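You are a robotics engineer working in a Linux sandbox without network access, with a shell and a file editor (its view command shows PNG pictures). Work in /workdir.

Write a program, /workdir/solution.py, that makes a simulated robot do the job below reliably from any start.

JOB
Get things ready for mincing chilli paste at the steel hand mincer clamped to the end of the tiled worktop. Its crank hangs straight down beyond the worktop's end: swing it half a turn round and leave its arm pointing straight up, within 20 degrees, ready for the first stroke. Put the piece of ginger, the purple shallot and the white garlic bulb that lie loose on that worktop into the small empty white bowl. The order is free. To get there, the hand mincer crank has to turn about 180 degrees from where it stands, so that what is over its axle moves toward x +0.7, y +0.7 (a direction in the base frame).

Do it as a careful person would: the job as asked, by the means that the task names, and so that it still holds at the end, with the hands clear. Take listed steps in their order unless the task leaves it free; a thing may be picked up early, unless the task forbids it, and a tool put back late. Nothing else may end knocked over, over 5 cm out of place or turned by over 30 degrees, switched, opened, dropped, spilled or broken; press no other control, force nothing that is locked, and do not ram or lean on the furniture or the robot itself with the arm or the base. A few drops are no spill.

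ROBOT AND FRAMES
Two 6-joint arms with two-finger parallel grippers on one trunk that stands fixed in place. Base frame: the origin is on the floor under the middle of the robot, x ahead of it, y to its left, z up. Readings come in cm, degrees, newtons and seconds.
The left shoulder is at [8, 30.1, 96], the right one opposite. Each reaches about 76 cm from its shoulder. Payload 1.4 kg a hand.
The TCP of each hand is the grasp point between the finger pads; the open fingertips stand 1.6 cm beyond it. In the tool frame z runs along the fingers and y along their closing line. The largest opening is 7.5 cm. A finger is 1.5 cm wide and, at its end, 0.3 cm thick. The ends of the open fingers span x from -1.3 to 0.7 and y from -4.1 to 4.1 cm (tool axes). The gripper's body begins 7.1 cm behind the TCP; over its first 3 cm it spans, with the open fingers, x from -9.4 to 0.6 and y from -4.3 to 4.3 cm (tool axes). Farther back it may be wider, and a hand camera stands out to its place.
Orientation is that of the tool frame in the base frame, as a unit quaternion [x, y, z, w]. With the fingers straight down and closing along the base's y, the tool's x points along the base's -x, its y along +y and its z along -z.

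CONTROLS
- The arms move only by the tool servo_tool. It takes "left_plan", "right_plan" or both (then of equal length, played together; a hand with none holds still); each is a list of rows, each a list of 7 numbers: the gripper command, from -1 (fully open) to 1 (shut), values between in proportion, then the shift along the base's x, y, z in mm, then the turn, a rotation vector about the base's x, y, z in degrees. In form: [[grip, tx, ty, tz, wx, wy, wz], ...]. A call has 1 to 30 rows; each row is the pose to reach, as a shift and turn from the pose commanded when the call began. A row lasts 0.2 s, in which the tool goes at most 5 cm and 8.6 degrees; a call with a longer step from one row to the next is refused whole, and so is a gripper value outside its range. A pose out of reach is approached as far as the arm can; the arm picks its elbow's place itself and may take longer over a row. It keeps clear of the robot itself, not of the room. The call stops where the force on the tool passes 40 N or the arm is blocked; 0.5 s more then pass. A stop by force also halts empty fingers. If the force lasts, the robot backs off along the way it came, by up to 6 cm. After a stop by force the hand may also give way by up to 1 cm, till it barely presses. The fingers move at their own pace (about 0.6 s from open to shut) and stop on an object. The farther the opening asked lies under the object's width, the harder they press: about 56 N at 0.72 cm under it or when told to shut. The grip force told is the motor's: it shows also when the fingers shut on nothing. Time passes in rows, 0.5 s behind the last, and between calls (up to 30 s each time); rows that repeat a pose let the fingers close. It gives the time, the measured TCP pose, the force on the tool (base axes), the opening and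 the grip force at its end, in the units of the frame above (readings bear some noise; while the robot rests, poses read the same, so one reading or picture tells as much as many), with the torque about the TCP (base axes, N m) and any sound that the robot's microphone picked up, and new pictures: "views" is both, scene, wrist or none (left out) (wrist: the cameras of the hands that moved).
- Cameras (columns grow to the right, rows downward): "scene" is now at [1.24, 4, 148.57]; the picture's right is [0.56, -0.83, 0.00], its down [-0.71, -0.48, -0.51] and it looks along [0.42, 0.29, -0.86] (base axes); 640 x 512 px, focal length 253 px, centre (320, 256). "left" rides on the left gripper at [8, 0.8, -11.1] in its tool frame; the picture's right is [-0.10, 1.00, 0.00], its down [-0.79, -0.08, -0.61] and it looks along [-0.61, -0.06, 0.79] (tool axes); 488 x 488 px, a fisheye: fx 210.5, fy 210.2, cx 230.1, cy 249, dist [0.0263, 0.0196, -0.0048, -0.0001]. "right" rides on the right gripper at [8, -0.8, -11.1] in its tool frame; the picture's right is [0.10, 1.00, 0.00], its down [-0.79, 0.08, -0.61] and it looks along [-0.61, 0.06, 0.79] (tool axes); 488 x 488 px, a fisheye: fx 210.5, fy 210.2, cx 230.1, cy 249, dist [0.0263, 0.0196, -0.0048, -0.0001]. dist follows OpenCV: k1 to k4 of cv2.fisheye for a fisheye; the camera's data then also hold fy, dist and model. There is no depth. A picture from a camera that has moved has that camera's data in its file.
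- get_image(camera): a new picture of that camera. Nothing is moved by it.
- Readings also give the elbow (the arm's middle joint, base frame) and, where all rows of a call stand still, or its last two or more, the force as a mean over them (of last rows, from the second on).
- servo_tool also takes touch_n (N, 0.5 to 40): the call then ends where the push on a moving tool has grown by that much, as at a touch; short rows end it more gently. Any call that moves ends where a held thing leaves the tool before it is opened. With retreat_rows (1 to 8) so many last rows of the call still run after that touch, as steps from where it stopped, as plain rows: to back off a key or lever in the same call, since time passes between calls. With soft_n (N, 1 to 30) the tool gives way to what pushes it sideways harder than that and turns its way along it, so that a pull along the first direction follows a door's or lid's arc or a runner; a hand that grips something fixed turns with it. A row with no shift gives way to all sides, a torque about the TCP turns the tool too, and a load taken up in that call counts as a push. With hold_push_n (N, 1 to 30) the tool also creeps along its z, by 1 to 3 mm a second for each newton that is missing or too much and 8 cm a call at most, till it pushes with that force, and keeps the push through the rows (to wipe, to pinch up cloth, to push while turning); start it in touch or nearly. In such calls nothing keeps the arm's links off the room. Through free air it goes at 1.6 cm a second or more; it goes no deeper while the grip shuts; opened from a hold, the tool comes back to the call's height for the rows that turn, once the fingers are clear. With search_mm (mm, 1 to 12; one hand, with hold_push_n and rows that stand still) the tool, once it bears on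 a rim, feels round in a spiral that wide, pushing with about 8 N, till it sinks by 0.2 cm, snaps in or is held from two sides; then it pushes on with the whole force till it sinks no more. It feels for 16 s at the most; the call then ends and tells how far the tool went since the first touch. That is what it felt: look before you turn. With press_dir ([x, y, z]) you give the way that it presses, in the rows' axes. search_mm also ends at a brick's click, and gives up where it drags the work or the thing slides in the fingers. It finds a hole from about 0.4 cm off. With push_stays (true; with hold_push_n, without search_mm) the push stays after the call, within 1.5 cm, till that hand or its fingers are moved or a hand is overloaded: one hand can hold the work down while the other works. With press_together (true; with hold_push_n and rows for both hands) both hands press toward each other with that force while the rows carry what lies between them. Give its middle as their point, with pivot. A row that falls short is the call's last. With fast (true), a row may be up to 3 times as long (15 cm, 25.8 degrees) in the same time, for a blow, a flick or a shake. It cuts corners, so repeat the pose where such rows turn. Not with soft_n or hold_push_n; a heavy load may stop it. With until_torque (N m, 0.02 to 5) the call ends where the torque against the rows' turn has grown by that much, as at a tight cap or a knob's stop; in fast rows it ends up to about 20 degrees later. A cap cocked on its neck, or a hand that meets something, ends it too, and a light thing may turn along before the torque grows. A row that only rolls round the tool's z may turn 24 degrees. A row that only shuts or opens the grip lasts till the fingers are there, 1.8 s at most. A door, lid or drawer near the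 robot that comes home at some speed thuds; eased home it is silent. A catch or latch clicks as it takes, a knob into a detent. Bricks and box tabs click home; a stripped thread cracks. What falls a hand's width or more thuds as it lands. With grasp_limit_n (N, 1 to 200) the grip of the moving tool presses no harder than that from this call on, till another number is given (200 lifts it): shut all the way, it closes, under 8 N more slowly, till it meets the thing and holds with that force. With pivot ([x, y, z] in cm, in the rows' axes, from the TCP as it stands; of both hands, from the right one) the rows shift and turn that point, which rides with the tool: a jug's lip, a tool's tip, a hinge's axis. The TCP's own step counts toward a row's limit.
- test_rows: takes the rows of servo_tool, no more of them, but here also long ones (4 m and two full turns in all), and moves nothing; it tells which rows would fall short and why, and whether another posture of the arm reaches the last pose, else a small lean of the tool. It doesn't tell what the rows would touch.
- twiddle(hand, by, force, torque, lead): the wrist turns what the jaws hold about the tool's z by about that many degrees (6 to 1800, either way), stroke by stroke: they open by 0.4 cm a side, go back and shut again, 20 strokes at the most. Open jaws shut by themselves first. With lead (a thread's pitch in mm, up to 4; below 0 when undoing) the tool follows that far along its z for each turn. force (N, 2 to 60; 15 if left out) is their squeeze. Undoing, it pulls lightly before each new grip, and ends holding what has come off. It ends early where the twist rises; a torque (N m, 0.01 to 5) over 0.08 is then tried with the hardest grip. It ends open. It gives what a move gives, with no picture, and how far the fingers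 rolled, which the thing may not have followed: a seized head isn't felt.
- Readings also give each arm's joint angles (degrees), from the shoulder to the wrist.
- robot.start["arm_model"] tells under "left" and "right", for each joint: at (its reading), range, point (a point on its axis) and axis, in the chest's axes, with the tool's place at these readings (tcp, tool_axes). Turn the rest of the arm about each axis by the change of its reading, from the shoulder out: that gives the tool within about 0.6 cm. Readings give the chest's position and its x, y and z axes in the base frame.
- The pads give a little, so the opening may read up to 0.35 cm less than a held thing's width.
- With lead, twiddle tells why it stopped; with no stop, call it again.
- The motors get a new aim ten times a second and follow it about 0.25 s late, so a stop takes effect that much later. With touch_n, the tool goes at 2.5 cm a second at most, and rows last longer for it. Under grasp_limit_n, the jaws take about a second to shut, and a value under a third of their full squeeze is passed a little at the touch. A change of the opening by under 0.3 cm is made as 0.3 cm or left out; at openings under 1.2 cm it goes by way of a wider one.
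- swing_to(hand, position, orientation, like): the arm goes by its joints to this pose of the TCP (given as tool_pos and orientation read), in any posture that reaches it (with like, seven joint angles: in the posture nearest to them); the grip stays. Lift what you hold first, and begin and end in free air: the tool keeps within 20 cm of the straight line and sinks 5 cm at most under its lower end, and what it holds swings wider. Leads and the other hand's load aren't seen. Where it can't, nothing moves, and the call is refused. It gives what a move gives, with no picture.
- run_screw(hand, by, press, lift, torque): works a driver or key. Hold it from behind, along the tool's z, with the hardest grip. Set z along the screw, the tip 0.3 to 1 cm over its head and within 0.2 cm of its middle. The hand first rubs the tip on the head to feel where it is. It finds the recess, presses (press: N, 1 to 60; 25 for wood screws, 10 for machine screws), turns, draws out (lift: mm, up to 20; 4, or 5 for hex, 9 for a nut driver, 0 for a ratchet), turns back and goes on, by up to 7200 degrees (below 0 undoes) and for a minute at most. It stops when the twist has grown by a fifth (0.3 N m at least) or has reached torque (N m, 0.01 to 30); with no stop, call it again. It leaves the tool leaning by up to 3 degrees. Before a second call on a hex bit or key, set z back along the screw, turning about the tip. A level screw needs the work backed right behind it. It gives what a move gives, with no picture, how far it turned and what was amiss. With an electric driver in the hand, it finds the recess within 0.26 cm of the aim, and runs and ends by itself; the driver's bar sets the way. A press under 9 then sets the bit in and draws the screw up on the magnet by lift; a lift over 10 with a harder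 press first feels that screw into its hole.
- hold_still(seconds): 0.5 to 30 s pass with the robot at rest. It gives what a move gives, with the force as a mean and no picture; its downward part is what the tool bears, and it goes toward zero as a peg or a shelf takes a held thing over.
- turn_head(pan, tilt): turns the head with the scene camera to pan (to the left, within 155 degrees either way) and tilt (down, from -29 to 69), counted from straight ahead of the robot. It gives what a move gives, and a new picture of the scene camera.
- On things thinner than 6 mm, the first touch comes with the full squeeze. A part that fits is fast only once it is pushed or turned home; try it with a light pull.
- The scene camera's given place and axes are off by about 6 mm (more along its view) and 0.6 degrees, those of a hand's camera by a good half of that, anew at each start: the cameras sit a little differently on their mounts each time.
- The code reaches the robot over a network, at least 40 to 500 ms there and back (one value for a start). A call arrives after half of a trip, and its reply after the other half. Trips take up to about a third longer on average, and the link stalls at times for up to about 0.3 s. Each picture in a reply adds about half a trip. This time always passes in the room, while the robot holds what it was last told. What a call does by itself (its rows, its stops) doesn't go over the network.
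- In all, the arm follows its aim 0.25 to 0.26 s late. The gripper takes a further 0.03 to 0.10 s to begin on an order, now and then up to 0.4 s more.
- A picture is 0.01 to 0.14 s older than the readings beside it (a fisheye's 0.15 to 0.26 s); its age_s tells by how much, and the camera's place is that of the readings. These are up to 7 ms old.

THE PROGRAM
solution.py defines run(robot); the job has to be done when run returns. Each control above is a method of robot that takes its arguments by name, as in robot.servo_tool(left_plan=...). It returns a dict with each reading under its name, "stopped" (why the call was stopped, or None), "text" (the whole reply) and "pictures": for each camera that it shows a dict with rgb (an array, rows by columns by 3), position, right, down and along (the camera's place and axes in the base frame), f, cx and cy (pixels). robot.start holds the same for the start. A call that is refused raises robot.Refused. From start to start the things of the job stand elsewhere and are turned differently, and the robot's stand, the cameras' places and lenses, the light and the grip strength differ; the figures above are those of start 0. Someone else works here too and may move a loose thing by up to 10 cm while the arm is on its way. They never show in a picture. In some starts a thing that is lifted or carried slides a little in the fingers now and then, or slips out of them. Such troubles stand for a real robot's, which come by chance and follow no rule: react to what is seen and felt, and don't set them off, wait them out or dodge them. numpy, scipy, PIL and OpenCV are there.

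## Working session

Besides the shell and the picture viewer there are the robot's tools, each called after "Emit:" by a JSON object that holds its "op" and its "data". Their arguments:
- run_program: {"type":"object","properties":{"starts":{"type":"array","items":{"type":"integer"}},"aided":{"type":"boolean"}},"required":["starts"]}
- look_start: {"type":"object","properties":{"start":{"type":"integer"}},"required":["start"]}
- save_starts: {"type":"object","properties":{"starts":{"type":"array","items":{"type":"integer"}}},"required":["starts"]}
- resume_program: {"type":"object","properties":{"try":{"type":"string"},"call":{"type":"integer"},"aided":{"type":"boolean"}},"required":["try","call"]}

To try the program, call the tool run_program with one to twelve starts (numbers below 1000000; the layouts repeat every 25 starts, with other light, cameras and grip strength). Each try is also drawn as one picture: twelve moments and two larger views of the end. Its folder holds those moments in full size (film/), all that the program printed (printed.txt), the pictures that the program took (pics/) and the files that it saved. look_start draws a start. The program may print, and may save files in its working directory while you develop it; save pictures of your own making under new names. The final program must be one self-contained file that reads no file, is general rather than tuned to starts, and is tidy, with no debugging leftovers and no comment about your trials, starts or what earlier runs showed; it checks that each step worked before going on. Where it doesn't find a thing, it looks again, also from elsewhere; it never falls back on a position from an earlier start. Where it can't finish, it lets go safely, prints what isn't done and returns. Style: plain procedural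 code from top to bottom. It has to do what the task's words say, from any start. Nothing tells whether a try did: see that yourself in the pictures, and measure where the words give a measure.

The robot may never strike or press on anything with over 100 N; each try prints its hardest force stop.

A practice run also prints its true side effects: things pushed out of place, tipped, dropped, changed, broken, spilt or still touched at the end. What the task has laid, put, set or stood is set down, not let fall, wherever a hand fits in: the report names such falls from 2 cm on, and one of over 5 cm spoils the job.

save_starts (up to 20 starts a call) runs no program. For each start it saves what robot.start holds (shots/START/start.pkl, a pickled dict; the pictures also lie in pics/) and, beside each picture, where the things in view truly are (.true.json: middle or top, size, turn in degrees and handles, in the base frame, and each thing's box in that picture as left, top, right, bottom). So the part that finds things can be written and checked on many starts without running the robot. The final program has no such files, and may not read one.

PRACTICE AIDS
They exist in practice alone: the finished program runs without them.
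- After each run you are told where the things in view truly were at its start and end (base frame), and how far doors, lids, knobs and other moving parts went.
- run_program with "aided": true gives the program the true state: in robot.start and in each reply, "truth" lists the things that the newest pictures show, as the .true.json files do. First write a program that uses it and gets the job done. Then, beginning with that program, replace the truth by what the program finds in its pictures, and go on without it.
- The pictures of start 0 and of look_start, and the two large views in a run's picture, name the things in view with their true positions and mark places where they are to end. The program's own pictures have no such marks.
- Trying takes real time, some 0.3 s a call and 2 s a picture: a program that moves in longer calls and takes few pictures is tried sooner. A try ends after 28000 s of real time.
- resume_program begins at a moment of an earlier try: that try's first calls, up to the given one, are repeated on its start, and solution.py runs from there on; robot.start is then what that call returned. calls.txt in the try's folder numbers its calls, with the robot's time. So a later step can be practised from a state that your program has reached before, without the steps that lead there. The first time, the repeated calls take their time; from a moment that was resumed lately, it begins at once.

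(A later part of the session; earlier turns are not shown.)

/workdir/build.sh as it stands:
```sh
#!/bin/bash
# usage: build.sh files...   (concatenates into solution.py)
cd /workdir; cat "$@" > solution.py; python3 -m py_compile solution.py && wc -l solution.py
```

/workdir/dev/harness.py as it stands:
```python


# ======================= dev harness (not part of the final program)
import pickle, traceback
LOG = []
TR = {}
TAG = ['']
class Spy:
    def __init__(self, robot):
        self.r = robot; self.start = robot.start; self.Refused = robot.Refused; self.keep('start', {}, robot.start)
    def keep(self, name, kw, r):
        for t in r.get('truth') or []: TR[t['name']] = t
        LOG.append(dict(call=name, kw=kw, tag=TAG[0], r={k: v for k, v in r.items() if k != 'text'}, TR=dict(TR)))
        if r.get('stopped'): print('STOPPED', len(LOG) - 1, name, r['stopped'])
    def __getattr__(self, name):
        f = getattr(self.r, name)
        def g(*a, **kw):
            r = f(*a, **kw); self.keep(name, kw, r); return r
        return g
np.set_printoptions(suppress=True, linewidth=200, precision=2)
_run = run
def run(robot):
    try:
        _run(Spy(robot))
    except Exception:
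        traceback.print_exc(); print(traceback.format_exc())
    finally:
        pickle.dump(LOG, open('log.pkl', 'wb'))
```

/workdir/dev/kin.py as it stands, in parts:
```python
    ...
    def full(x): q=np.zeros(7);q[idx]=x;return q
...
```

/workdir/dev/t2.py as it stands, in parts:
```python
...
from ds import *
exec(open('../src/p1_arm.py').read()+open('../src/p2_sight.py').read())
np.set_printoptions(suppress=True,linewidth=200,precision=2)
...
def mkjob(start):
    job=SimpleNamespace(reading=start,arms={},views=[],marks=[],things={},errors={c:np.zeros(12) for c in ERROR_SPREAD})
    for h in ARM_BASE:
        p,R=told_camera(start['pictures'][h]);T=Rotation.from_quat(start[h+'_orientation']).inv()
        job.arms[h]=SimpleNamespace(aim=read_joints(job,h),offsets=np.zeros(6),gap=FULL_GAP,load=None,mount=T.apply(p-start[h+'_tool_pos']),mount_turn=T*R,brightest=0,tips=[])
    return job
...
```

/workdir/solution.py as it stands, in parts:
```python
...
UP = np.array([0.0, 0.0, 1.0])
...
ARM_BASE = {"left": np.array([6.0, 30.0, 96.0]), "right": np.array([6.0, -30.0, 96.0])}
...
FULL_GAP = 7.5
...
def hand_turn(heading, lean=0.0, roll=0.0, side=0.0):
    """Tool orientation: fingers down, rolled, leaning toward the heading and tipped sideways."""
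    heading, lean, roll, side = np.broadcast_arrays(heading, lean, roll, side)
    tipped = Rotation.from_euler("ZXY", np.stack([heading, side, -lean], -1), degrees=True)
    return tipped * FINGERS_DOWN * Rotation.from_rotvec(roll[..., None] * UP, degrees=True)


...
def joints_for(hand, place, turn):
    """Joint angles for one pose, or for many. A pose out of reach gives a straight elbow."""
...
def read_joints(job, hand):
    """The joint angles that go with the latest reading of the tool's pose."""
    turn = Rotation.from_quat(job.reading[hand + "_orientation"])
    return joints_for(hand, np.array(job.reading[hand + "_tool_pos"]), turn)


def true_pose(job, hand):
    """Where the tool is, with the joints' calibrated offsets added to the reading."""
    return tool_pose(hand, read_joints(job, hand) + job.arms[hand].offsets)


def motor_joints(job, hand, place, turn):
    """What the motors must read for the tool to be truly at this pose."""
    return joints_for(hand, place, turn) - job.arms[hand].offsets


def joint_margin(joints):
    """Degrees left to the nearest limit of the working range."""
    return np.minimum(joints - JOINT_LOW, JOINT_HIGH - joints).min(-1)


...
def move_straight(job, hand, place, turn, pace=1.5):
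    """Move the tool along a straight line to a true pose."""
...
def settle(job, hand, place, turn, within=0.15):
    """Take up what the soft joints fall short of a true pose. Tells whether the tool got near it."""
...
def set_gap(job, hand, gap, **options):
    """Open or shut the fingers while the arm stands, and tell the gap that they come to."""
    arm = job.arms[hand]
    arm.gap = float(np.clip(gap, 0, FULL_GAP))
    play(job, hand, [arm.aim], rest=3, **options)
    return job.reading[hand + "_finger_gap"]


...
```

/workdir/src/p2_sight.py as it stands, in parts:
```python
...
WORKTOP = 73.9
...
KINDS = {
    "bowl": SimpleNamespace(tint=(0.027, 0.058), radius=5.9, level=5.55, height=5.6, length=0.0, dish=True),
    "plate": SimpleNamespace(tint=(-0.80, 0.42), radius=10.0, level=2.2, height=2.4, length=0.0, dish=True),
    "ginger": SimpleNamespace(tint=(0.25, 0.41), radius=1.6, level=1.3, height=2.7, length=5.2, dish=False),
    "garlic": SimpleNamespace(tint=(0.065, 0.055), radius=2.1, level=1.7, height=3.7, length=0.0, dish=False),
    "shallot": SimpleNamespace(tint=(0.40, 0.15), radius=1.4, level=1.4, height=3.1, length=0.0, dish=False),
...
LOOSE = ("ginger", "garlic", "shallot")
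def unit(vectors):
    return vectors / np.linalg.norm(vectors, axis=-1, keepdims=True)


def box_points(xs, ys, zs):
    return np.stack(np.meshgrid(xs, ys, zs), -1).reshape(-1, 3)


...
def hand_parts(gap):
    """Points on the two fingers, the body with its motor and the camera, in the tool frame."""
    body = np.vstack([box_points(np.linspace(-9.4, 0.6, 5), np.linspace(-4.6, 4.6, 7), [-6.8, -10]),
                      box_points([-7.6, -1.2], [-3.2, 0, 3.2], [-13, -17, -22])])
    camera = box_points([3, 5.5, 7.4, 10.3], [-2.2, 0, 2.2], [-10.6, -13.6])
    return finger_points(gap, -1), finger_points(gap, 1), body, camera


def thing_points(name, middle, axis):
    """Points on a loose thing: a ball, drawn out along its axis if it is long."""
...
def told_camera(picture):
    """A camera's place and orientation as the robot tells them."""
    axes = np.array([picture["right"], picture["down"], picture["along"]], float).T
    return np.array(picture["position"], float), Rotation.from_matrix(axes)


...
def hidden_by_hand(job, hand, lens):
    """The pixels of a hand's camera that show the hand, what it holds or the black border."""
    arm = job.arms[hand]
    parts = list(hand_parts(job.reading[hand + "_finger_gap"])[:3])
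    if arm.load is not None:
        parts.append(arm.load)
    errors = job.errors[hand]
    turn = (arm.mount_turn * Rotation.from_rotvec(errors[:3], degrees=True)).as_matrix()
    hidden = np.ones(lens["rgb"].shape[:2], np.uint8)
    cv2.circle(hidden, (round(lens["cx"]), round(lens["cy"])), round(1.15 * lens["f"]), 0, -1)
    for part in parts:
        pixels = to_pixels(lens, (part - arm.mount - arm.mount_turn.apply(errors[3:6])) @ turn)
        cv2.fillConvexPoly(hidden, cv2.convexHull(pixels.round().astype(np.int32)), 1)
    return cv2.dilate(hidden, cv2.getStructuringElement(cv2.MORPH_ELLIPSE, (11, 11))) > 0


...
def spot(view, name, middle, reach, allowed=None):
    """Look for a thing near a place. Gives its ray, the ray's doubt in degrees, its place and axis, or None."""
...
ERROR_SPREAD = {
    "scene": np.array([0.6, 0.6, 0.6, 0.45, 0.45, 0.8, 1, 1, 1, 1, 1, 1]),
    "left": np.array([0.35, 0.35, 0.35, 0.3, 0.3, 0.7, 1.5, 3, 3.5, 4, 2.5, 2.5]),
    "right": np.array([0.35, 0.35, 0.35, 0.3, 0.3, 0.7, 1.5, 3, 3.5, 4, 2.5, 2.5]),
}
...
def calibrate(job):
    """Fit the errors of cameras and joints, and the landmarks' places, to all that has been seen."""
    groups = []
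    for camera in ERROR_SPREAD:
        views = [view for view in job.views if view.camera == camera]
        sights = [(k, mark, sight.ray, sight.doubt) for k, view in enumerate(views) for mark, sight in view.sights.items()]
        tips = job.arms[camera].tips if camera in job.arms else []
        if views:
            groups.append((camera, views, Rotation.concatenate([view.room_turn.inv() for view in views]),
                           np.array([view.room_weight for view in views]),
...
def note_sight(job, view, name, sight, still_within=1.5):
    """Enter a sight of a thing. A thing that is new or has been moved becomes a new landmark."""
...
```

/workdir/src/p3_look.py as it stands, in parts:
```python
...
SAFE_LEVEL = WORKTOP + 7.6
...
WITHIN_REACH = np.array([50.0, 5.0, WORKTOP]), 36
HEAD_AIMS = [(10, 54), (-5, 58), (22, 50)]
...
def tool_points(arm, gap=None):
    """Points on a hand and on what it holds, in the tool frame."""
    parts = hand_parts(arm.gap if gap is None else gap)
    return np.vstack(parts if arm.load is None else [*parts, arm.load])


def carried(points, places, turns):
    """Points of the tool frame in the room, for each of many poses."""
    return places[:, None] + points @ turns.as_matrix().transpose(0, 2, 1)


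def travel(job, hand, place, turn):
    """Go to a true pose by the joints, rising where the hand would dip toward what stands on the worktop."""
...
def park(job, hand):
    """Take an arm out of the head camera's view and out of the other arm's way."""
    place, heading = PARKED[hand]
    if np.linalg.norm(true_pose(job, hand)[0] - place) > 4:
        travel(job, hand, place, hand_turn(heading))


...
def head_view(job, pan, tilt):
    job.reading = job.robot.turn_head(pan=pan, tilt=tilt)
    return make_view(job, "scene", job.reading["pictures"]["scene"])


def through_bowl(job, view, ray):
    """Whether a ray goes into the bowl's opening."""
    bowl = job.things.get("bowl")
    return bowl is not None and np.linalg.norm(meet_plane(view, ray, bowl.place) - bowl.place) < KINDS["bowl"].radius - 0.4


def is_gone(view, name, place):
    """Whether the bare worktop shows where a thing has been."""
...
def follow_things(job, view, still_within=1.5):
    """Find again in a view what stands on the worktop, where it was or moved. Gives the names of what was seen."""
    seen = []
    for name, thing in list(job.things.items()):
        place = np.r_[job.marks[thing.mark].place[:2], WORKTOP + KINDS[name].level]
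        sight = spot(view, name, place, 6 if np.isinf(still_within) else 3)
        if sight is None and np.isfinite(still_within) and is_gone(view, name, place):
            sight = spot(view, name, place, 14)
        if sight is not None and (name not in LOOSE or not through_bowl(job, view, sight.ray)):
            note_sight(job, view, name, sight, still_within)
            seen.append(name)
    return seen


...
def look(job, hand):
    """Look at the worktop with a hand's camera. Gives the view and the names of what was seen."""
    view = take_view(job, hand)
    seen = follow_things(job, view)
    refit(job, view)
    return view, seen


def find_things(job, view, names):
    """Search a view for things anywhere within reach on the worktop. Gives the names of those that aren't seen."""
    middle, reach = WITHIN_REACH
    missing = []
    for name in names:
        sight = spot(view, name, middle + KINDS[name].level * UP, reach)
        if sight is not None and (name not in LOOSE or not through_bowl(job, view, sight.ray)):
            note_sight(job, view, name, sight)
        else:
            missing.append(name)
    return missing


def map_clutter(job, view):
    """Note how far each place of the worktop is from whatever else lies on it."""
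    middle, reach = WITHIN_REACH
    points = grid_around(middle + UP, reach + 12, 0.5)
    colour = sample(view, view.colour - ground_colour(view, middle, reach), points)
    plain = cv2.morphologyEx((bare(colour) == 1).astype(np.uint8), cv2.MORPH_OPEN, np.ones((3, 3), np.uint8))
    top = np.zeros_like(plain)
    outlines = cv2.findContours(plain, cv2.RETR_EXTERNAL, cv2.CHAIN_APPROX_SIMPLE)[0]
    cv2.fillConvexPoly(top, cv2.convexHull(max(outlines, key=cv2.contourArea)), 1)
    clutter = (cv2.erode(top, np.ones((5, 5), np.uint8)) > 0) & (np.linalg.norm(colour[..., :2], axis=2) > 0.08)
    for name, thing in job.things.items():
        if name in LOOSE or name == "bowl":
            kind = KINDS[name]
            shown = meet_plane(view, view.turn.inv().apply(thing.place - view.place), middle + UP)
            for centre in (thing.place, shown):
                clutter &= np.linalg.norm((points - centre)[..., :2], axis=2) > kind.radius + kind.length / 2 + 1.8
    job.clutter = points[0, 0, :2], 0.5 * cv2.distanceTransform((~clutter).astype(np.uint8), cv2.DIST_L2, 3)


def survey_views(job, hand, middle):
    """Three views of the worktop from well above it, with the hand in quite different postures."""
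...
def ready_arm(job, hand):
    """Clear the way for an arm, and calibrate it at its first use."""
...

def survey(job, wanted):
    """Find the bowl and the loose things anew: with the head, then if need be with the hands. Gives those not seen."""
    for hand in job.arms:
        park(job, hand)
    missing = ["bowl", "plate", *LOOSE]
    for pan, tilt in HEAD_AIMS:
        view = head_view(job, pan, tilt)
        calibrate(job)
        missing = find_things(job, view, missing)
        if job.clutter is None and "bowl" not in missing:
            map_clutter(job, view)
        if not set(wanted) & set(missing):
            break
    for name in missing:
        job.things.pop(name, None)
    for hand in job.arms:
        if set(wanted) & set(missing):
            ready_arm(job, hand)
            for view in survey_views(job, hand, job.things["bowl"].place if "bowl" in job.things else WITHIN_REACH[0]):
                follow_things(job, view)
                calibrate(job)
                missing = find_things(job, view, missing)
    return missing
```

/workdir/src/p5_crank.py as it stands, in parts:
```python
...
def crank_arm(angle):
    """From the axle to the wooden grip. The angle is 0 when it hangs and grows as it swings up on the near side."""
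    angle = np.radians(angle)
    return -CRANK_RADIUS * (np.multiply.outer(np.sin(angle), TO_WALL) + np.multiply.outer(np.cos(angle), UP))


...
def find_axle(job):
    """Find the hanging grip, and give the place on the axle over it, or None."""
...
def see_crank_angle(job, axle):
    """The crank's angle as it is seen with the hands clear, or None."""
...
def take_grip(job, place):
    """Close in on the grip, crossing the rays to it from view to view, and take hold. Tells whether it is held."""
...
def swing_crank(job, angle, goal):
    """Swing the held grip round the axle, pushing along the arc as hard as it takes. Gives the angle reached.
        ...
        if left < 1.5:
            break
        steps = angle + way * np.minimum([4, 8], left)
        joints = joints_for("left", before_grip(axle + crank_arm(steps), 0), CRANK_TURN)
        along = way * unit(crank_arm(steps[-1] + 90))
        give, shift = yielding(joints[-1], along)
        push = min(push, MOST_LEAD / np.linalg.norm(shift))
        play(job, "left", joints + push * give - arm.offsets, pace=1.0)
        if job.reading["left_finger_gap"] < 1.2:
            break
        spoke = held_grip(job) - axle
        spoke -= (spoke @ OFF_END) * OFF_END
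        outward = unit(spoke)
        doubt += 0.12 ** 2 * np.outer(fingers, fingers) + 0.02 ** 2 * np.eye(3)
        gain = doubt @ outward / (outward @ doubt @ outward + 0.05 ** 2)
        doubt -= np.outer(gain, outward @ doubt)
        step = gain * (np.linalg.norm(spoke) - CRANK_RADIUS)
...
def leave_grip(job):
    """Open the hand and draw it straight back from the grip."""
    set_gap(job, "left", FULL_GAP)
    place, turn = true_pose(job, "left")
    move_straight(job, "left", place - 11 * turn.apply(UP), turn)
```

```bash
cd /workdir/src; cat > p4_fetch.py <<'E'


# ---------------------------------------------------------------- into the bowl

TIP_CLEARANCE = 0.4
SQUEEZE = 20
OPENING = {"ginger": 6.8, "garlic": FULL_GAP, "shallot": 6.2}
SIGHT_LINE = np.array([[6.0, 0.0, -7.5], [4.0, 0.0, -4.5], [2.5, 0.0, -2.5]])
# The bowl's inside: heights over the worktop at these distances from its axis.
BOWL_INSIDE = [0.0, 2.0, 3.0, 4.0, 4.8, 5.3, 5.6], [0.8, 0.9, 1.3, 2.2, 3.5, 4.7, 5.6]


def clearance(job, points, but):
    """For each set of points, the least distance to all that stands on the worktop but one thing."""
    level = points[..., 2] - WORKTOP
    room = np.full(level.shape, 10.0)
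    if job.clutter is not None:
        corner, distances = job.clutter
        column, row = np.moveaxis(np.clip((points[..., :2] - corner) / 0.5, 0, len(distances) - 1).astype(int), -1, 0)
        room = np.maximum(distances[row, column], level - 3)
    for name, thing in job.things.items():
        if name != but:
            kind = KINDS[name]
            away = (points - thing.place)[..., :2]
            if kind.length:
                away -= np.clip(away @ thing.axis[:2], -kind.length / 2, kind.length / 2)[..., None] * thing.axis[:2]
            room = np.minimum(room, np.maximum(np.linalg.norm(away, axis=-1) - kind.radius, level - kind.height))
    return room.min(-1)


def raised(points, places, turns):
    """These poses, straight up at the height where all of the points pass over the bowl."""
    return places + np.maximum(SAFE_LEVEL - carried(points, places, turns)[..., 2].min(1), 0)[:, None] * UP


def posture_cost(job, hand, places, turns, points):
    """What speaks against coming straight down to each pose: joints near their limits, the camera near the worktop."""
    margin = np.minimum(joint_margin(motor_joints(job, hand, places, turns)),
                        joint_margin(motor_joints(job, hand, raised(points, places, turns), turns)))
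    camera = carried(hand_parts(0)[3], places, turns)[..., 2].min(1) - WORKTOP
    return (np.maximum(10 - margin, 0) / 8) ** 2 + np.maximum(4 - camera, 0) ** 2 + 100 * (margin < 0)


def grasp_places(job, name, turns):
    """The TCP's places for taking a thing as deep as the worktop allows, and where along the fingers it then lies."""
    axes = turns.as_matrix()
    across = -0.35 + 0.6 * np.maximum(-axes[:, 2, 0], 0)
    places = job.things[name].place - across[:, None] * axes[:, :, 0]
    tips = box_points([-0.6, 0.65], np.array([-1, 1]) * (OPENING[name] / 2 + 0.2), 1.6)
    depth = np.maximum(WORKTOP + TIP_CLEARANCE - carried(tips, places, turns)[..., 2].min(1), 0) / -axes[:, 2, 2]
    return places - depth[:, None] * axes[:, :, 2], depth


def plan_grasp(job, hand, name, rather=None):
    """The best way for a hand to take a thing, staying with an orientation that it would rather keep."""
    axis = job.things[name].axis
    along = 0 if axis is None else np.degrees(np.arctan2(axis[1], axis[0]))
    headings = np.arange(0, 360, 12) if axis is None else np.add.outer([0, 180], np.arange(-24, 25, 6)).ravel()
    heading, lean, side = box_points(along + headings, [-24, -16, -8, 0, 8, 16, 24, 31, 38], [-15, -10, -5, 0, 5, 10, 15]).T
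    turns = hand_turn(heading, lean, 0, side)
    if rather is not None:
        turns = Rotation.concatenate([turns, rather])
    axes = turns.as_matrix()
    places, depth = grasp_places(job, name, turns)
    points = np.vstack([*hand_parts(OPENING[name]), SIGHT_LINE])
    room = clearance(job, carried(points, places, turns), name)
    cost = (posture_cost(job, hand, places, turns, points) + 1.5 * np.maximum(2 - room, 0) ** 2 + 30 * (room < 0.2)
            + (axes[:, 2, 0] / 0.5) ** 2 + (axes[:, 2, 1] / 0.2) ** 2 + (np.maximum(depth - 0.6, 0) / 0.35) ** 2)
    if axis is not None:
        cost += (axes[:, :, 1] @ axis / 0.2) ** 2
    if rather is not None:
        cost += (turns * rather.inv()).magnitude() * 2
    best = cost.argmin()
    return SimpleNamespace(cost=cost[best], place=places[best], turn=turns[best], room=room[best], depth=depth[best],
                           above=raised(points, places, turns)[best])


def held_shape(job, name, place, turn):
    """A thing's middle, its axis and points on it in the frame of a tool that has shut on it."""
    thing = job.things[name]
    middle = turn.inv().apply(thing.place - place) * [1, 0, 1]
    axis = None if thing.axis is None else unit(turn.inv().apply(thing.axis) * [1, 0.5, 1])
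    return SimpleNamespace(name=name, middle=middle, axis=axis, points=thing_points(name, middle, axis))


def bowl_floor(job, points, margin):
    """The height of the bowl and of what lies in it under these points, or within a margin of them."""
    bowl = job.things["bowl"].place * [1, 1, 0]
    out = np.linalg.norm((points - bowl)[..., :2], axis=-1)
    floor = WORKTOP + np.interp(out + margin, *BOWL_INSIDE) * (out < 7.5 + margin)
    for balls in job.in_bowl.values():
        for middle, radius in balls:
            cap = radius ** 2 - np.sum((points - bowl - middle)[..., :2] ** 2, -1)
            floor = np.where(cap > 0, np.maximum(floor, middle[2] + np.sqrt(np.abs(cap))), floor)
    return floor


def plan_release(job, hand, load, gap, rather=None):
    """The pose in which a hand sets its load down lowest in the bowl and can open and draw back there."""
    bowl = job.things["bowl"].place
    toward = bowl - ARM_BASE[hand]
    heading, lean, roll = box_points(np.degrees(np.arctan2(toward[1], toward[0])) + np.array([-30, 0, 30]),
                                     np.arange(0, 56, 7), np.arange(-130, 131, 20)).T
    turns = hand_turn(heading, lean, roll - (heading - heading.mean()) * -1) if rather is None else Rotation.concatenate([rather])
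    fingers = np.vstack(hand_parts(gap + 1.0))
    places = bowl - 2.5 * UP - turns.apply(load.middle)
    cost = posture_cost(job, hand, places, turns, np.vstack([fingers, load.points]))
    cost += (1 + turns.as_matrix()[:, 2, 2]) + (turns.as_matrix()[:, 2, 1] / 0.6) ** 2
    if load.axis is not None:
        cost += (turns.apply(load.axis)[:, 2] / 0.3) ** 2
    fit = np.argsort(cost)[:60]
    spots = [[0, 0]] + [[far * np.cos(at), far * np.sin(at)] for far in ([0.7] if load.axis is not None else [1.2, 2.0, 2.7])
                        for at in np.arange(12) * np.pi / 6]
    each = np.repeat(fit, len(spots))
    turns, cost = turns[each], cost[each]
    places = places[each] + np.c_[np.tile(spots, (len(fit), 1)), np.zeros(len(each))]
    hand_points = carried(np.vstack([fingers, fingers - 3 * UP]), places, turns)
    load_points = carried(load.points, places, turns)
    rest = (bowl_floor(job, load_points, 0.1) - load_points[..., 2]).max(1)
    rise = np.maximum((bowl_floor(job, hand_points, 0.6) - hand_points[..., 2]).max(1) + 0.2, rest + 0.4)
    places = places + rise[:, None] * UP
    room = clearance(job, hand_points + rise[:, None, None] * UP, "bowl")
    cost = cost + 1.5 * rise + 1.5 * (rise - rest) + np.maximum(1.5 - room, 0) ** 2 + 30 * (room < 0.2)
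    cost += 100 * (joint_margin(motor_joints(job, hand, places, turns)) < 0)
    best = cost.argmin()
    return SimpleNamespace(cost=cost[best], place=places[best], turn=turns[best], fall=(rise - rest)[best],
                           above=raised(np.vstack([fingers, load.points]), places, turns)[best])


def choose_hand(job, name):
    """The hand that can best take a thing and set it into the bowl."""
    costs = {}
    for hand, arm in job.arms.items():
        grasp = plan_grasp(job, hand, name)
        release = plan_release(job, hand, held_shape(job, name, grasp.place, grasp.turn), 2 * KINDS[name].radius)
        costs[hand] = grasp.cost + release.cost
        print("  plan", name, hand, "%.1f %.1f room %.1f depth %.2f fall %.1f" % (grasp.cost, release.cost, grasp.room, grasp.depth, release.fall), joints_for(hand, grasp.place, grasp.turn).round(), joints_for(hand, release.place, release.turn).round())  #DBG
    return min(costs, key=costs.get)


def rise_clear(job, hand):
    """Take the hand, with what it holds, straight up over everything."""
    place, turn = true_pose(job, hand)
    above = raised(tool_points(job.arms[hand]), place[None], Rotation.concatenate([turn]))[0]
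    return move_straight(job, hand, above + 0.5 * UP, turn)


def close_in(job, hand, name):
    """Bring the open fingers round a thing, looking on the way. Tells whether they got there."""
    job.arms[hand].gap = OPENING[name]
    grasp = plan_grasp(job, hand, name)
    for _ in range(4):
        if grasp.cost > 60 or not travel(job, hand, grasp.above, grasp.turn) or name not in look(job, hand)[1]:
            return False
        before, grasp = grasp, plan_grasp(job, hand, name, grasp.turn)
        if np.linalg.norm(grasp.place - before.place) < 2 and (grasp.turn * before.turn.inv()).magnitude() < 0.3:
            break
    if grasp.cost > 60:
        return False
    place, turn, turns = grasp.place, grasp.turn, Rotation.concatenate([grasp.turn])
    if not travel(job, hand, grasp.above, turn):
        return False
    for height in (KINDS[name].height + 0.6, 0, 0):
        if not (move_straight(job, hand, place + height * UP, turn) and settle(job, hand, place + height * UP, turn, 0.12 + height / 10)):
            return False
        if name not in look(job, hand)[1]:
            return height == 0 and not is_gone(job.views[-1], name, job.things[name].place)
        before, place = place, grasp_places(job, name, turns)[0][0]
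        print("  near", name, height, "shift", place - before, "off", true_pose(job, hand)[0] - place, "landmark", job.marks[job.things[name].mark].place - job.things[name].place)  #DBG
        room = clearance(job, carried(tool_points(job.arms[hand]), place[None], turns), name)[0]
        if np.linalg.norm(place - before) > 2 or room < min(grasp.room - 0.5, 0.2):
            return False
        if np.linalg.norm(true_pose(job, hand)[0] - place) < 0.25:
            return True
    return settle(job, hand, place, turn)


def holds(job, hand):
    """Whether the load is still between the fingers."""
    return job.reading[hand + "_finger_gap"] > KINDS[job.arms[hand].load.name].radius


def see_bowl(job, hand, release):
    """Make sure of the bowl's place before going down into it, looking from ever farther off."""
    back = release.turn.apply([-3.0, 0, -3.0])
    for view_from in (release.above + back, release.above + 2 * back + 3 * UP, release.above + 10 * UP - [8, 0, 0]):
        if not travel(job, hand, view_from, release.turn) or not holds(job, hand):
            return False
        if "bowl" in look(job, hand)[1]:
            return True
    return False


def let_go(job, hand):
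    """Open just enough to leave the load where it is, and draw back from it."""
    arm = job.arms[hand]
    set_gap(job, hand, job.reading[hand + "_finger_gap"] + 1.1)
    arm.load = None
    place, turn = true_pose(job, hand)
    move_straight(job, hand, place - 3 * turn.apply(UP), turn, pace=1.0)
    rise_clear(job, hand)


def note_in_bowl(job, name, middle, axis):
    """Keep where a thing lies in the bowl, as balls placed from the bowl's axis."""
    kind = KINDS[name]
    middle = middle - job.things["bowl"].place * [1, 1, 0]
    stations = [(-0.55, 0.65), (-0.28, 0.85), (0, 1), (0.28, 0.85), (0.55, 0.65)] if kind.length else [(0, 1)]
    job.in_bowl[name] = [(middle if axis is None else middle + at * kind.length * axis, size * kind.radius) for at, size in stations]
    job.things.pop(name, None)


def look_into_bowl(job, view):
    """Note the things that a view shows inside the bowl. Gives their names."""
    if "bowl" not in job.things:
        return []
    seen = []
    for name in LOOSE:
        middle = np.r_[job.things["bowl"].place[:2], WORKTOP + 1.7 + KINDS[name].level]
        sight = spot(view, name, middle, 4, lambda points: 1)
        print("    bowl", name, view.score, view.info, None if sight is None else (sight.place - middle))  #DBG
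        if sight is not None and through_bowl(job, view, sight.ray):
            note_in_bowl(job, name, sight.place, sight.axis)
            seen.append(name)
    return seen


def set_into_bowl(job, hand):
    """Carry the load over the bowl, lower it in and let go. Tells whether it was let go there."""
    load, gap = job.arms[hand].load, job.reading[hand + "_finger_gap"]
    release = plan_release(job, hand, load, gap)
    for _ in range(3):
        before = job.things["bowl"].place
        if release.cost > 60 or not see_bowl(job, hand, release):
            return False
        if np.linalg.norm(job.things["bowl"].place - before) < 1.5:
            break
        release = plan_release(job, hand, load, gap)
    release = plan_release(job, hand, load, gap, release.turn)
    print("  release %.1f fall %.1f" % (release.cost, release.fall), release.place + release.turn.apply(load.middle) - job.things["bowl"].place)  #DBG
    if not (release.cost < 60 and travel(job, hand, release.above, release.turn) and settle(job, hand, release.above, release.turn, 0.3)
            and move_straight(job, hand, release.place, release.turn, pace=1.0) and holds(job, hand)):
        return False
    settle(job, hand, release.place, release.turn, 0.25)
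    probe(job, hand, "down")  #DBG
    let_go(job, hand)
    middle = release.place + release.turn.apply(load.middle) - release.fall * UP
    note_in_bowl(job, load.name, middle, None if load.axis is None else release.turn.apply(load.axis))
    job.arms[hand].gap = FULL_GAP
    travel(job, hand, release.above + release.turn.apply([-3.0, 0, -3.0]), release.turn)
    look_into_bowl(job, look(job, hand)[0])
    probe(job, hand, "after", load.name)  #DBG
    return True


def fetch(job, name):
    """Take a thing from the worktop and set it into the bowl. Tells whether every step went well."""
    hand = choose_hand(job, name)
    arm = job.arms[hand]
    ready_arm(job, hand)
    if not close_in(job, hand, name):
        rise_clear(job, hand)
        return False
    place, turn = true_pose(job, hand)
    arm.load = held_shape(job, name, place, turn)
    set_gap(job, hand, 0, grasp_limit_n=SQUEEZE)
    if holds(job, hand):
        del job.things[name]
        if rise_clear(job, hand) and holds(job, hand) and probe(job, hand, "lifted") and set_into_bowl(job, hand):
            return True
    if holds(job, hand):
        put_back(job, hand, place, turn)
    else:
        arm.load = None
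        set_gap(job, hand, 1.5)
        rise_clear(job, hand)
    return False


def put_back(job, hand, place, turn):
    """Set the load down again where it was taken from."""
    rise_clear(job, hand)
    travel(job, hand, raised(tool_points(job.arms[hand]), place[None], Rotation.concatenate([turn]))[0], turn)
    move_straight(job, hand, place, turn, pace=1.0)
    let_go(job, hand)
E
sed -i 's/roll - (heading - heading.mean()) \* -1/roll + heading - heading.mean()/' p4_fetch.py
cat > p6_main.py <<'E'


# ---------------------------------------------------------------- the job

def begin(robot):
    """All that the program keeps while it works."""
    job = SimpleNamespace(robot=robot, reading=robot.start, arms={}, views=[], marks=[], things={}, in_bowl={},
                          clutter=None, errors={camera: np.zeros(12) for camera in ERROR_SPREAD})
    for hand in ARM_BASE:
        place, turn = told_camera(robot.start["pictures"][hand])
        to_tool = Rotation.from_quat(robot.start[hand + "_orientation"]).inv()
        job.arms[hand] = SimpleNamespace(
            aim=read_joints(job, hand), offsets=np.zeros(6), gap=FULL_GAP, load=None, calibrated=False,
            mount=to_tool.apply(place - robot.start[hand + "_tool_pos"]), mount_turn=to_tool * turn, brightest=0, tips=[])
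    return job


def fill_bowl(job):
    """Fetch the loose things till a fresh look shows none of them on the worktop."""
    for _ in range(8):
        survey(job)
        left_out = [name for name in LOOSE if name in job.things]
        print("survey", job.reading["clock"], list(job.things), list(job.in_bowl))  #DBG
        if not left_out or "bowl" not in job.things:
            return
        for name in left_out:
            if not fetch(job, name):
                print("FETCH FAILED", name)  #DBG
                break


def raise_crank(job):
    """Swing the crank up, and again if it doesn't stay there. Tells whether it is seen to stand up."""
    axle = find_axle(job)
    if axle is None:
        return False
    angle, goal = 0, 181.5
    for _ in range(5):
        ready_arm(job, "left")
        reached = angle
        if take_grip(job, axle + crank_arm(angle)):
            reached = swing_crank(job, angle, goal)
        leave_grip(job)
        angle = see_crank_angle(job, axle)
        print("crank", round(reached, 1), "seen", angle, "true", TR["hand mincer crank"]["now"], *SW)  #DBG
        if angle is None:
            return False
        if abs(angle - 180) <= 15:
            return True
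        if reached > 170 and abs(angle) < 90:
            # A crank that has fallen swings through and comes to rest on the side that it fell from.
            goal += 6 * np.sign(angle)
    return False


def run(robot):
    job = begin(robot)
    fill_bowl(job)
    crank_up = raise_crank(job)
    for name in LOOSE:
        if name not in job.in_bowl:
            print(f"Not done: the {name} is not in the bowl.")
    if not crank_up:
        print("Not done: the crank is not seen to point up.")
E
python3 - <<'E'
s=open('p3_look.py').read()
a=s.index("def survey(job, wanted)")
s=s[:a]
s=s.replace("[*parts, arm.load]","[*parts, arm.load.points]")
s=s.replace('''        sight = spot(view, name, place, 6 if np.isinf(still_within) else 3)
''','''        sight = spot(view, name, place, 13 if name == "bowl" else 6 if np.isinf(still_within) else 3)
''')
open('p3_look.py','w').write(s)
s=open('p2_sight.py').read().replace("parts.append(arm.load)","parts.append(arm.load.points)")
open('p2_sight.py','w').write(s)
s=open('p6_main.py').read()
s=s.replace('''def fill_bowl(job):''','''def unaccounted(job):
    """The bowl if it hasn't been found, and the things that are known neither on the worktop nor in the bowl."""
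    return [name for name in ("bowl", *LOOSE) if name not in job.things and name not in job.in_bowl]


def take_stock(job, view):
    """Search a view for all that isn't known on the worktop, there and in the bowl."""
    find_things(job, view, [name for name in ("bowl", "plate") if name not in job.found])
    inside = look_into_bowl(job, view)
    find_things(job, view, [name for name in LOOSE if name not in job.found and name not in inside])


def survey(job):
    """Find the bowl and the loose things anew: with the head, and what that doesn't show with the hands."""
    for hand in job.arms:
        park(job, hand)
    job.found = set()
    for pan, tilt in HEAD_AIMS:
        view = head_view(job, pan, tilt)
        calibrate(job)
        take_stock(job, view)
        job.things = {name: thing for name, thing in job.things.items() if name in job.found}
        if job.clutter is None and "bowl" in job.things:
            map_clutter(job, view)
        if not unaccounted(job):
            return
    for hand in job.arms:
        ready_arm(job, hand)
        for view in survey_views(job, hand, job.things["bowl"].place if "bowl" in job.things else WITHIN_REACH[0]):
            follow_things(job, view)
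            calibrate(job)
            take_stock(job, view)
        if not unaccounted(job):
            return


def fill_bowl(job):''')
open('p6_main.py','w').write(s)
s=open('p3_look.py').read()
a=s.index("def find_things");b=s.index("def map_clutter")
s=s[:a]+'''def find_things(job, view, names):
    """Search a view for things anywhere within reach on the worktop."""
    middle, reach = WITHIN_REACH
    for name in names:
        sight = spot(view, name, middle + KINDS[name].level * UP, reach)
        if name in job.in_bowl: print("    stray", name, view.score, view.info, sight is not None)  #DBG
        if sight is not None and (name not in LOOSE or not through_bowl(job, view, sight.ray)):
            note_sight(job, view, name, sight)
            job.found.add(name)
            job.in_bowl.pop(name, None)


'''+s[b:]
open('p3_look.py','w').write(s)
E
cat > ../dev/hooks.py <<'E'

TN={'bowl':'sauce bowl','plate':'plastic dish'}
SW=[];TRACE=0;PROBE=1
def probe(job,hand,tag,name=None):
    if not PROBE: return True
    job.robot.get_image(camera=hand);load=job.arms[hand].load;name=name or load.name
    if name not in TR or 'sauce bowl' not in TR: return True
    p,R=true_pose(job,hand);T=np.array(TR[name]['centre']);B=np.array(TR['sauce bowl']['centre'])
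    shift=np.r_[(job.things['bowl'].place-B)[:2],0]
    if tag=='lifted': print('  lifted',name,'gap',job.reading[hand+'_finger_gap'],'in tool',R.inv().apply(T+shift-p),'believed',load.middle,'shift',shift)
    else: print('  ',tag,name,'from bowl',np.r_[(T-B)[:2],T[2]-WORKTOP])
    return True
E
cd ..; cat > b.sh <<'E'
#!/bin/bash
cd /workdir; ./build.sh src/p1_arm.py src/p2_sight.py src/p3_look.py src/p4_fetch.py src/p5_crank.py src/p6_main.py dev/hooks.py dev/harness.py
E
chmod +x b.sh; ./b.sh
cat > dev/t8.py <<'E'
import json,time
from t2 import *
for f in('p3_look','p4_fetch'): exec(open('../src/%s.py'%f).read())
import t2
st=pickle.load(open('../shots/0/start.pkl','rb'))
import glob
for s in range(25):
    T={}
    for f in glob.glob('../shots/%d/pics/*.true.json'%s):
        d=json.load(open(f));d=d if isinstance(d,list) else d.get('things',d)
        for t in d: T[t['name']]=t
    if not all(TN.get(n,n) in T for n in('bowl',*LOOSE)): print(s,'incomplete');continue
    job=mkjob(st);job.clutter=None;job.in_bowl={}
    for n in('bowl',*LOOSE):
        t=T[TN.get(n,n)];y=np.radians(t['yaw'])
        job.things[n]=SimpleNamespace(place=np.r_[t['centre'][:2],WORKTOP+KINDS[n].level],axis=np.array([np.cos(y),np.sin(y),0]) if n=='ginger' else None)
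    out=[];t0=time.time()
    for n in LOOSE:
        best=None
        for h in job.arms:
            g=plan_grasp(job,h,n);load=held_shape(job,n,g.place,g.turn);r=plan_release(job,h,load,2*KINDS[n].radius)
            if best is None or g.cost+r.cost<best[0]: best=(g.cost+r.cost,h,g,r,load)
        c,h,g,r,load=best;mid=r.place+r.turn.apply(load.middle)
        out.append('%s g%.1f d%.2f rm%.1f r%.1f f%.1f z%.1f'%(h[0],g.cost,g.depth,g.room,r.cost,r.fall,mid[2]-WORKTOP))
        note_in_bowl(job,n,mid-r.fall*UP,None if load.axis is None else r.turn.apply(load.axis))
    print(s,' | '.join(out),'%.1fs'%(time.time()-t0))
E
cd dev; python3 t8.py
```

```text
1278 solution.py
0 l g0.1 d0.70 rm3.9 r1.7 f0.4 z3.3 | l g0.5 d0.49 rm1.7 r4.3 f0.4 z5.4 | l g0.0 d0.60 rm2.1 r3.7 f0.4 z5.0 3.0s
1 l g0.1 d0.70 rm3.9 r4.3 f0.5 z4.4 | l g0.0 d0.30 rm3.4 r6.1 f0.4 z6.5 | l g0.5 d0.63 rm1.7 r4.7 f0.7 z5.1 2.7s
2 r g3.8 d0.95 rm1.3 r1.1 f0.4 z3.2 | r g0.1 d0.30 rm2.8 r4.8 f0.4 z5.6 | r g0.3 d0.63 rm5.9 r4.3 f0.5 z5.1 2.7s
3 l g0.1 d0.70 rm3.4 r4.6 f0.5 z4.4 | l g0.0 d0.30 rm1.9 r6.3 f0.4 z6.5 | l g0.0 d0.60 rm10.0 r5.9 f0.4 z6.4 2.9s
4 l g0.2 d0.73 rm1.9 r4.0 f0.4 z4.4 | r g0.0 d0.30 rm3.3 r5.7 f0.4 z6.3 | l g0.0 d0.60 rm5.2 r5.7 f0.4 z6.3 2.9s
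5 l g0.2 d0.73 rm4.6 r1.2 f0.4 z3.2 | r g0.5 d0.67 rm3.7 r4.4 f0.4 z5.4 | l g0.0 d0.60 rm3.4 r3.4 f0.4 z4.8 2.8s
6 l g0.5 d0.82 rm1.9 r7.9 f1.8 z5.5 | r g0.1 d0.32 rm2.2 r7.0 f0.6 z6.4 | r g1.9 d0.82 rm2.5 r5.5 f0.4 z5.5 2.7s
7 l g0.1 d0.70 rm2.4 r6.9 f1.0 z4.9 | r g1.1 d0.50 rm2.4 r5.2 f0.4 z5.9 | r g0.0 d0.60 rm2.7 r4.1 f0.4 z5.2 2.7s
8 r g5.7 d0.97 rm0.5 r2.2 f0.4 z3.2 | l g0.2 d0.64 rm3.3 r4.8 f0.4 z5.6 | l g0.0 d0.60 rm2.2 r3.4 f0.4 z4.7 2.7s
9 l g0.1 d0.70 rm4.3 r4.9 f0.5 z4.5 | l g0.0 d0.30 rm2.3 r6.4 f0.4 z6.5 | r g0.0 d0.60 rm7.0 r6.1 f0.4 z6.4 2.9s
10 l g1.7 d0.95 rm2.3 r9.1 f2.3 z5.6 | r g0.2 d0.32 rm2.2 r7.7 f0.7 z6.5 | l g0.0 d0.60 rm10.0 r7.5 f0.4 z6.3 2.8s
11 l g0.5 d0.82 rm4.1 r6.6 f0.4 z4.3 | l g0.0 d0.30 rm2.5 r6.9 f0.4 z6.3 | l g0.0 d0.60 rm3.7 r6.5 f0.5 z6.1 2.8s
12 l g0.7 d0.74 rm6.0 r8.4 f1.2 z5.4 | r g0.8 d0.51 rm2.3 r8.6 f0.4 z7.4 | l g0.0 d0.60 rm5.2 r7.7 f0.4 z6.9 2.7s
13 l g0.5 d0.82 rm4.3 r8.0 f1.8 z5.5 | r g0.0 d0.30 rm2.0 r6.2 f0.4 z6.4 | r g1.1 d0.84 rm10.0 r4.8 f0.4 z5.7 2.8s
14 l g0.1 d0.70 rm6.6 r9.9 f2.4 z5.9 | r g1.1 d0.50 rm3.2 r8.5 f0.4 z7.1 | l g1.6 d0.85 rm2.2 r8.7 f0.4 z7.5 2.7s
15 l g0.5 d0.82 rm1.9 r5.5 f0.4 z4.3 | r g0.0 d0.30 rm6.4 r5.5 f0.4 z5.9 | l g0.7 d0.62 rm4.2 r6.5 f0.4 z6.3 2.8s
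16 l g1.1 d0.90 rm2.0 r5.6 f0.4 z4.1 | r g4.3 d0.88 rm0.8 r3.7 f0.4 z4.9 | r g1.6 d0.85 rm7.3 r4.5 f0.6 z5.2 2.9s
17 l g0.1 d0.70 rm5.1 r7.4 f1.5 z5.1 | l g0.0 d0.30 rm2.4 r7.7 f0.4 z6.9 | l g0.0 d0.60 rm10.0 r6.9 f0.5 z6.3 2.8s
18 l g7.4 d0.95 rm0.7 r1.0 f0.4 z3.2 | l g0.1 d0.32 rm3.5 r4.0 f0.4 z5.2 | l g0.0 d0.60 rm2.3 r3.8 f0.4 z5.0 3.0s
19 l g2.9 d0.82 rm0.8 r1.8 f0.4 z3.2 | l g0.0 d0.30 rm2.6 r4.7 f0.4 z5.6 | l g0.0 d0.60 rm2.3 r4.1 f0.4 z5.2 2.8s
20 l g1.1 d0.90 rm2.2 r1.3 f0.4 z3.2 | r g0.5 d0.67 rm2.4 r4.8 f0.4 z5.6 | l g0.0 d0.60 rm4.0 r4.0 f0.4 z5.2 3.0s
21 r g2.5 d0.97 rm2.3 r1.5 f0.4 z3.2 | l g0.9 d0.42 rm1.3 r4.8 f0.4 z5.7 | l g0.0 d0.60 rm2.6 r4.1 f0.4 z5.3 2.9s
22 l g0.1 d0.70 rm5.8 r6.5 f1.0 z4.9 | r g0.1 d0.32 rm7.8 r7.2 f0.4 z6.7 | r g0.2 d0.63 rm1.9 r5.8 f0.4 z5.8 2.8s
23 r g3.5 d0.95 rm2.2 r4.0 f0.4 z3.7 | r g0.1 d0.32 rm7.3 r7.0 f0.4 z6.3 | r g1.9 d0.82 rm5.3 r6.3 f0.4 z6.0 2.8s
24 l g0.8 d0.70 rm1.7 r3.2 f0.5 z3.6 | l g0.3 d0.64 rm1.8 r4.7 f0.5 z5.5 | l g0.0 d0.60 rm2.4 r4.5 f0.4 z5.4 3.0s
```

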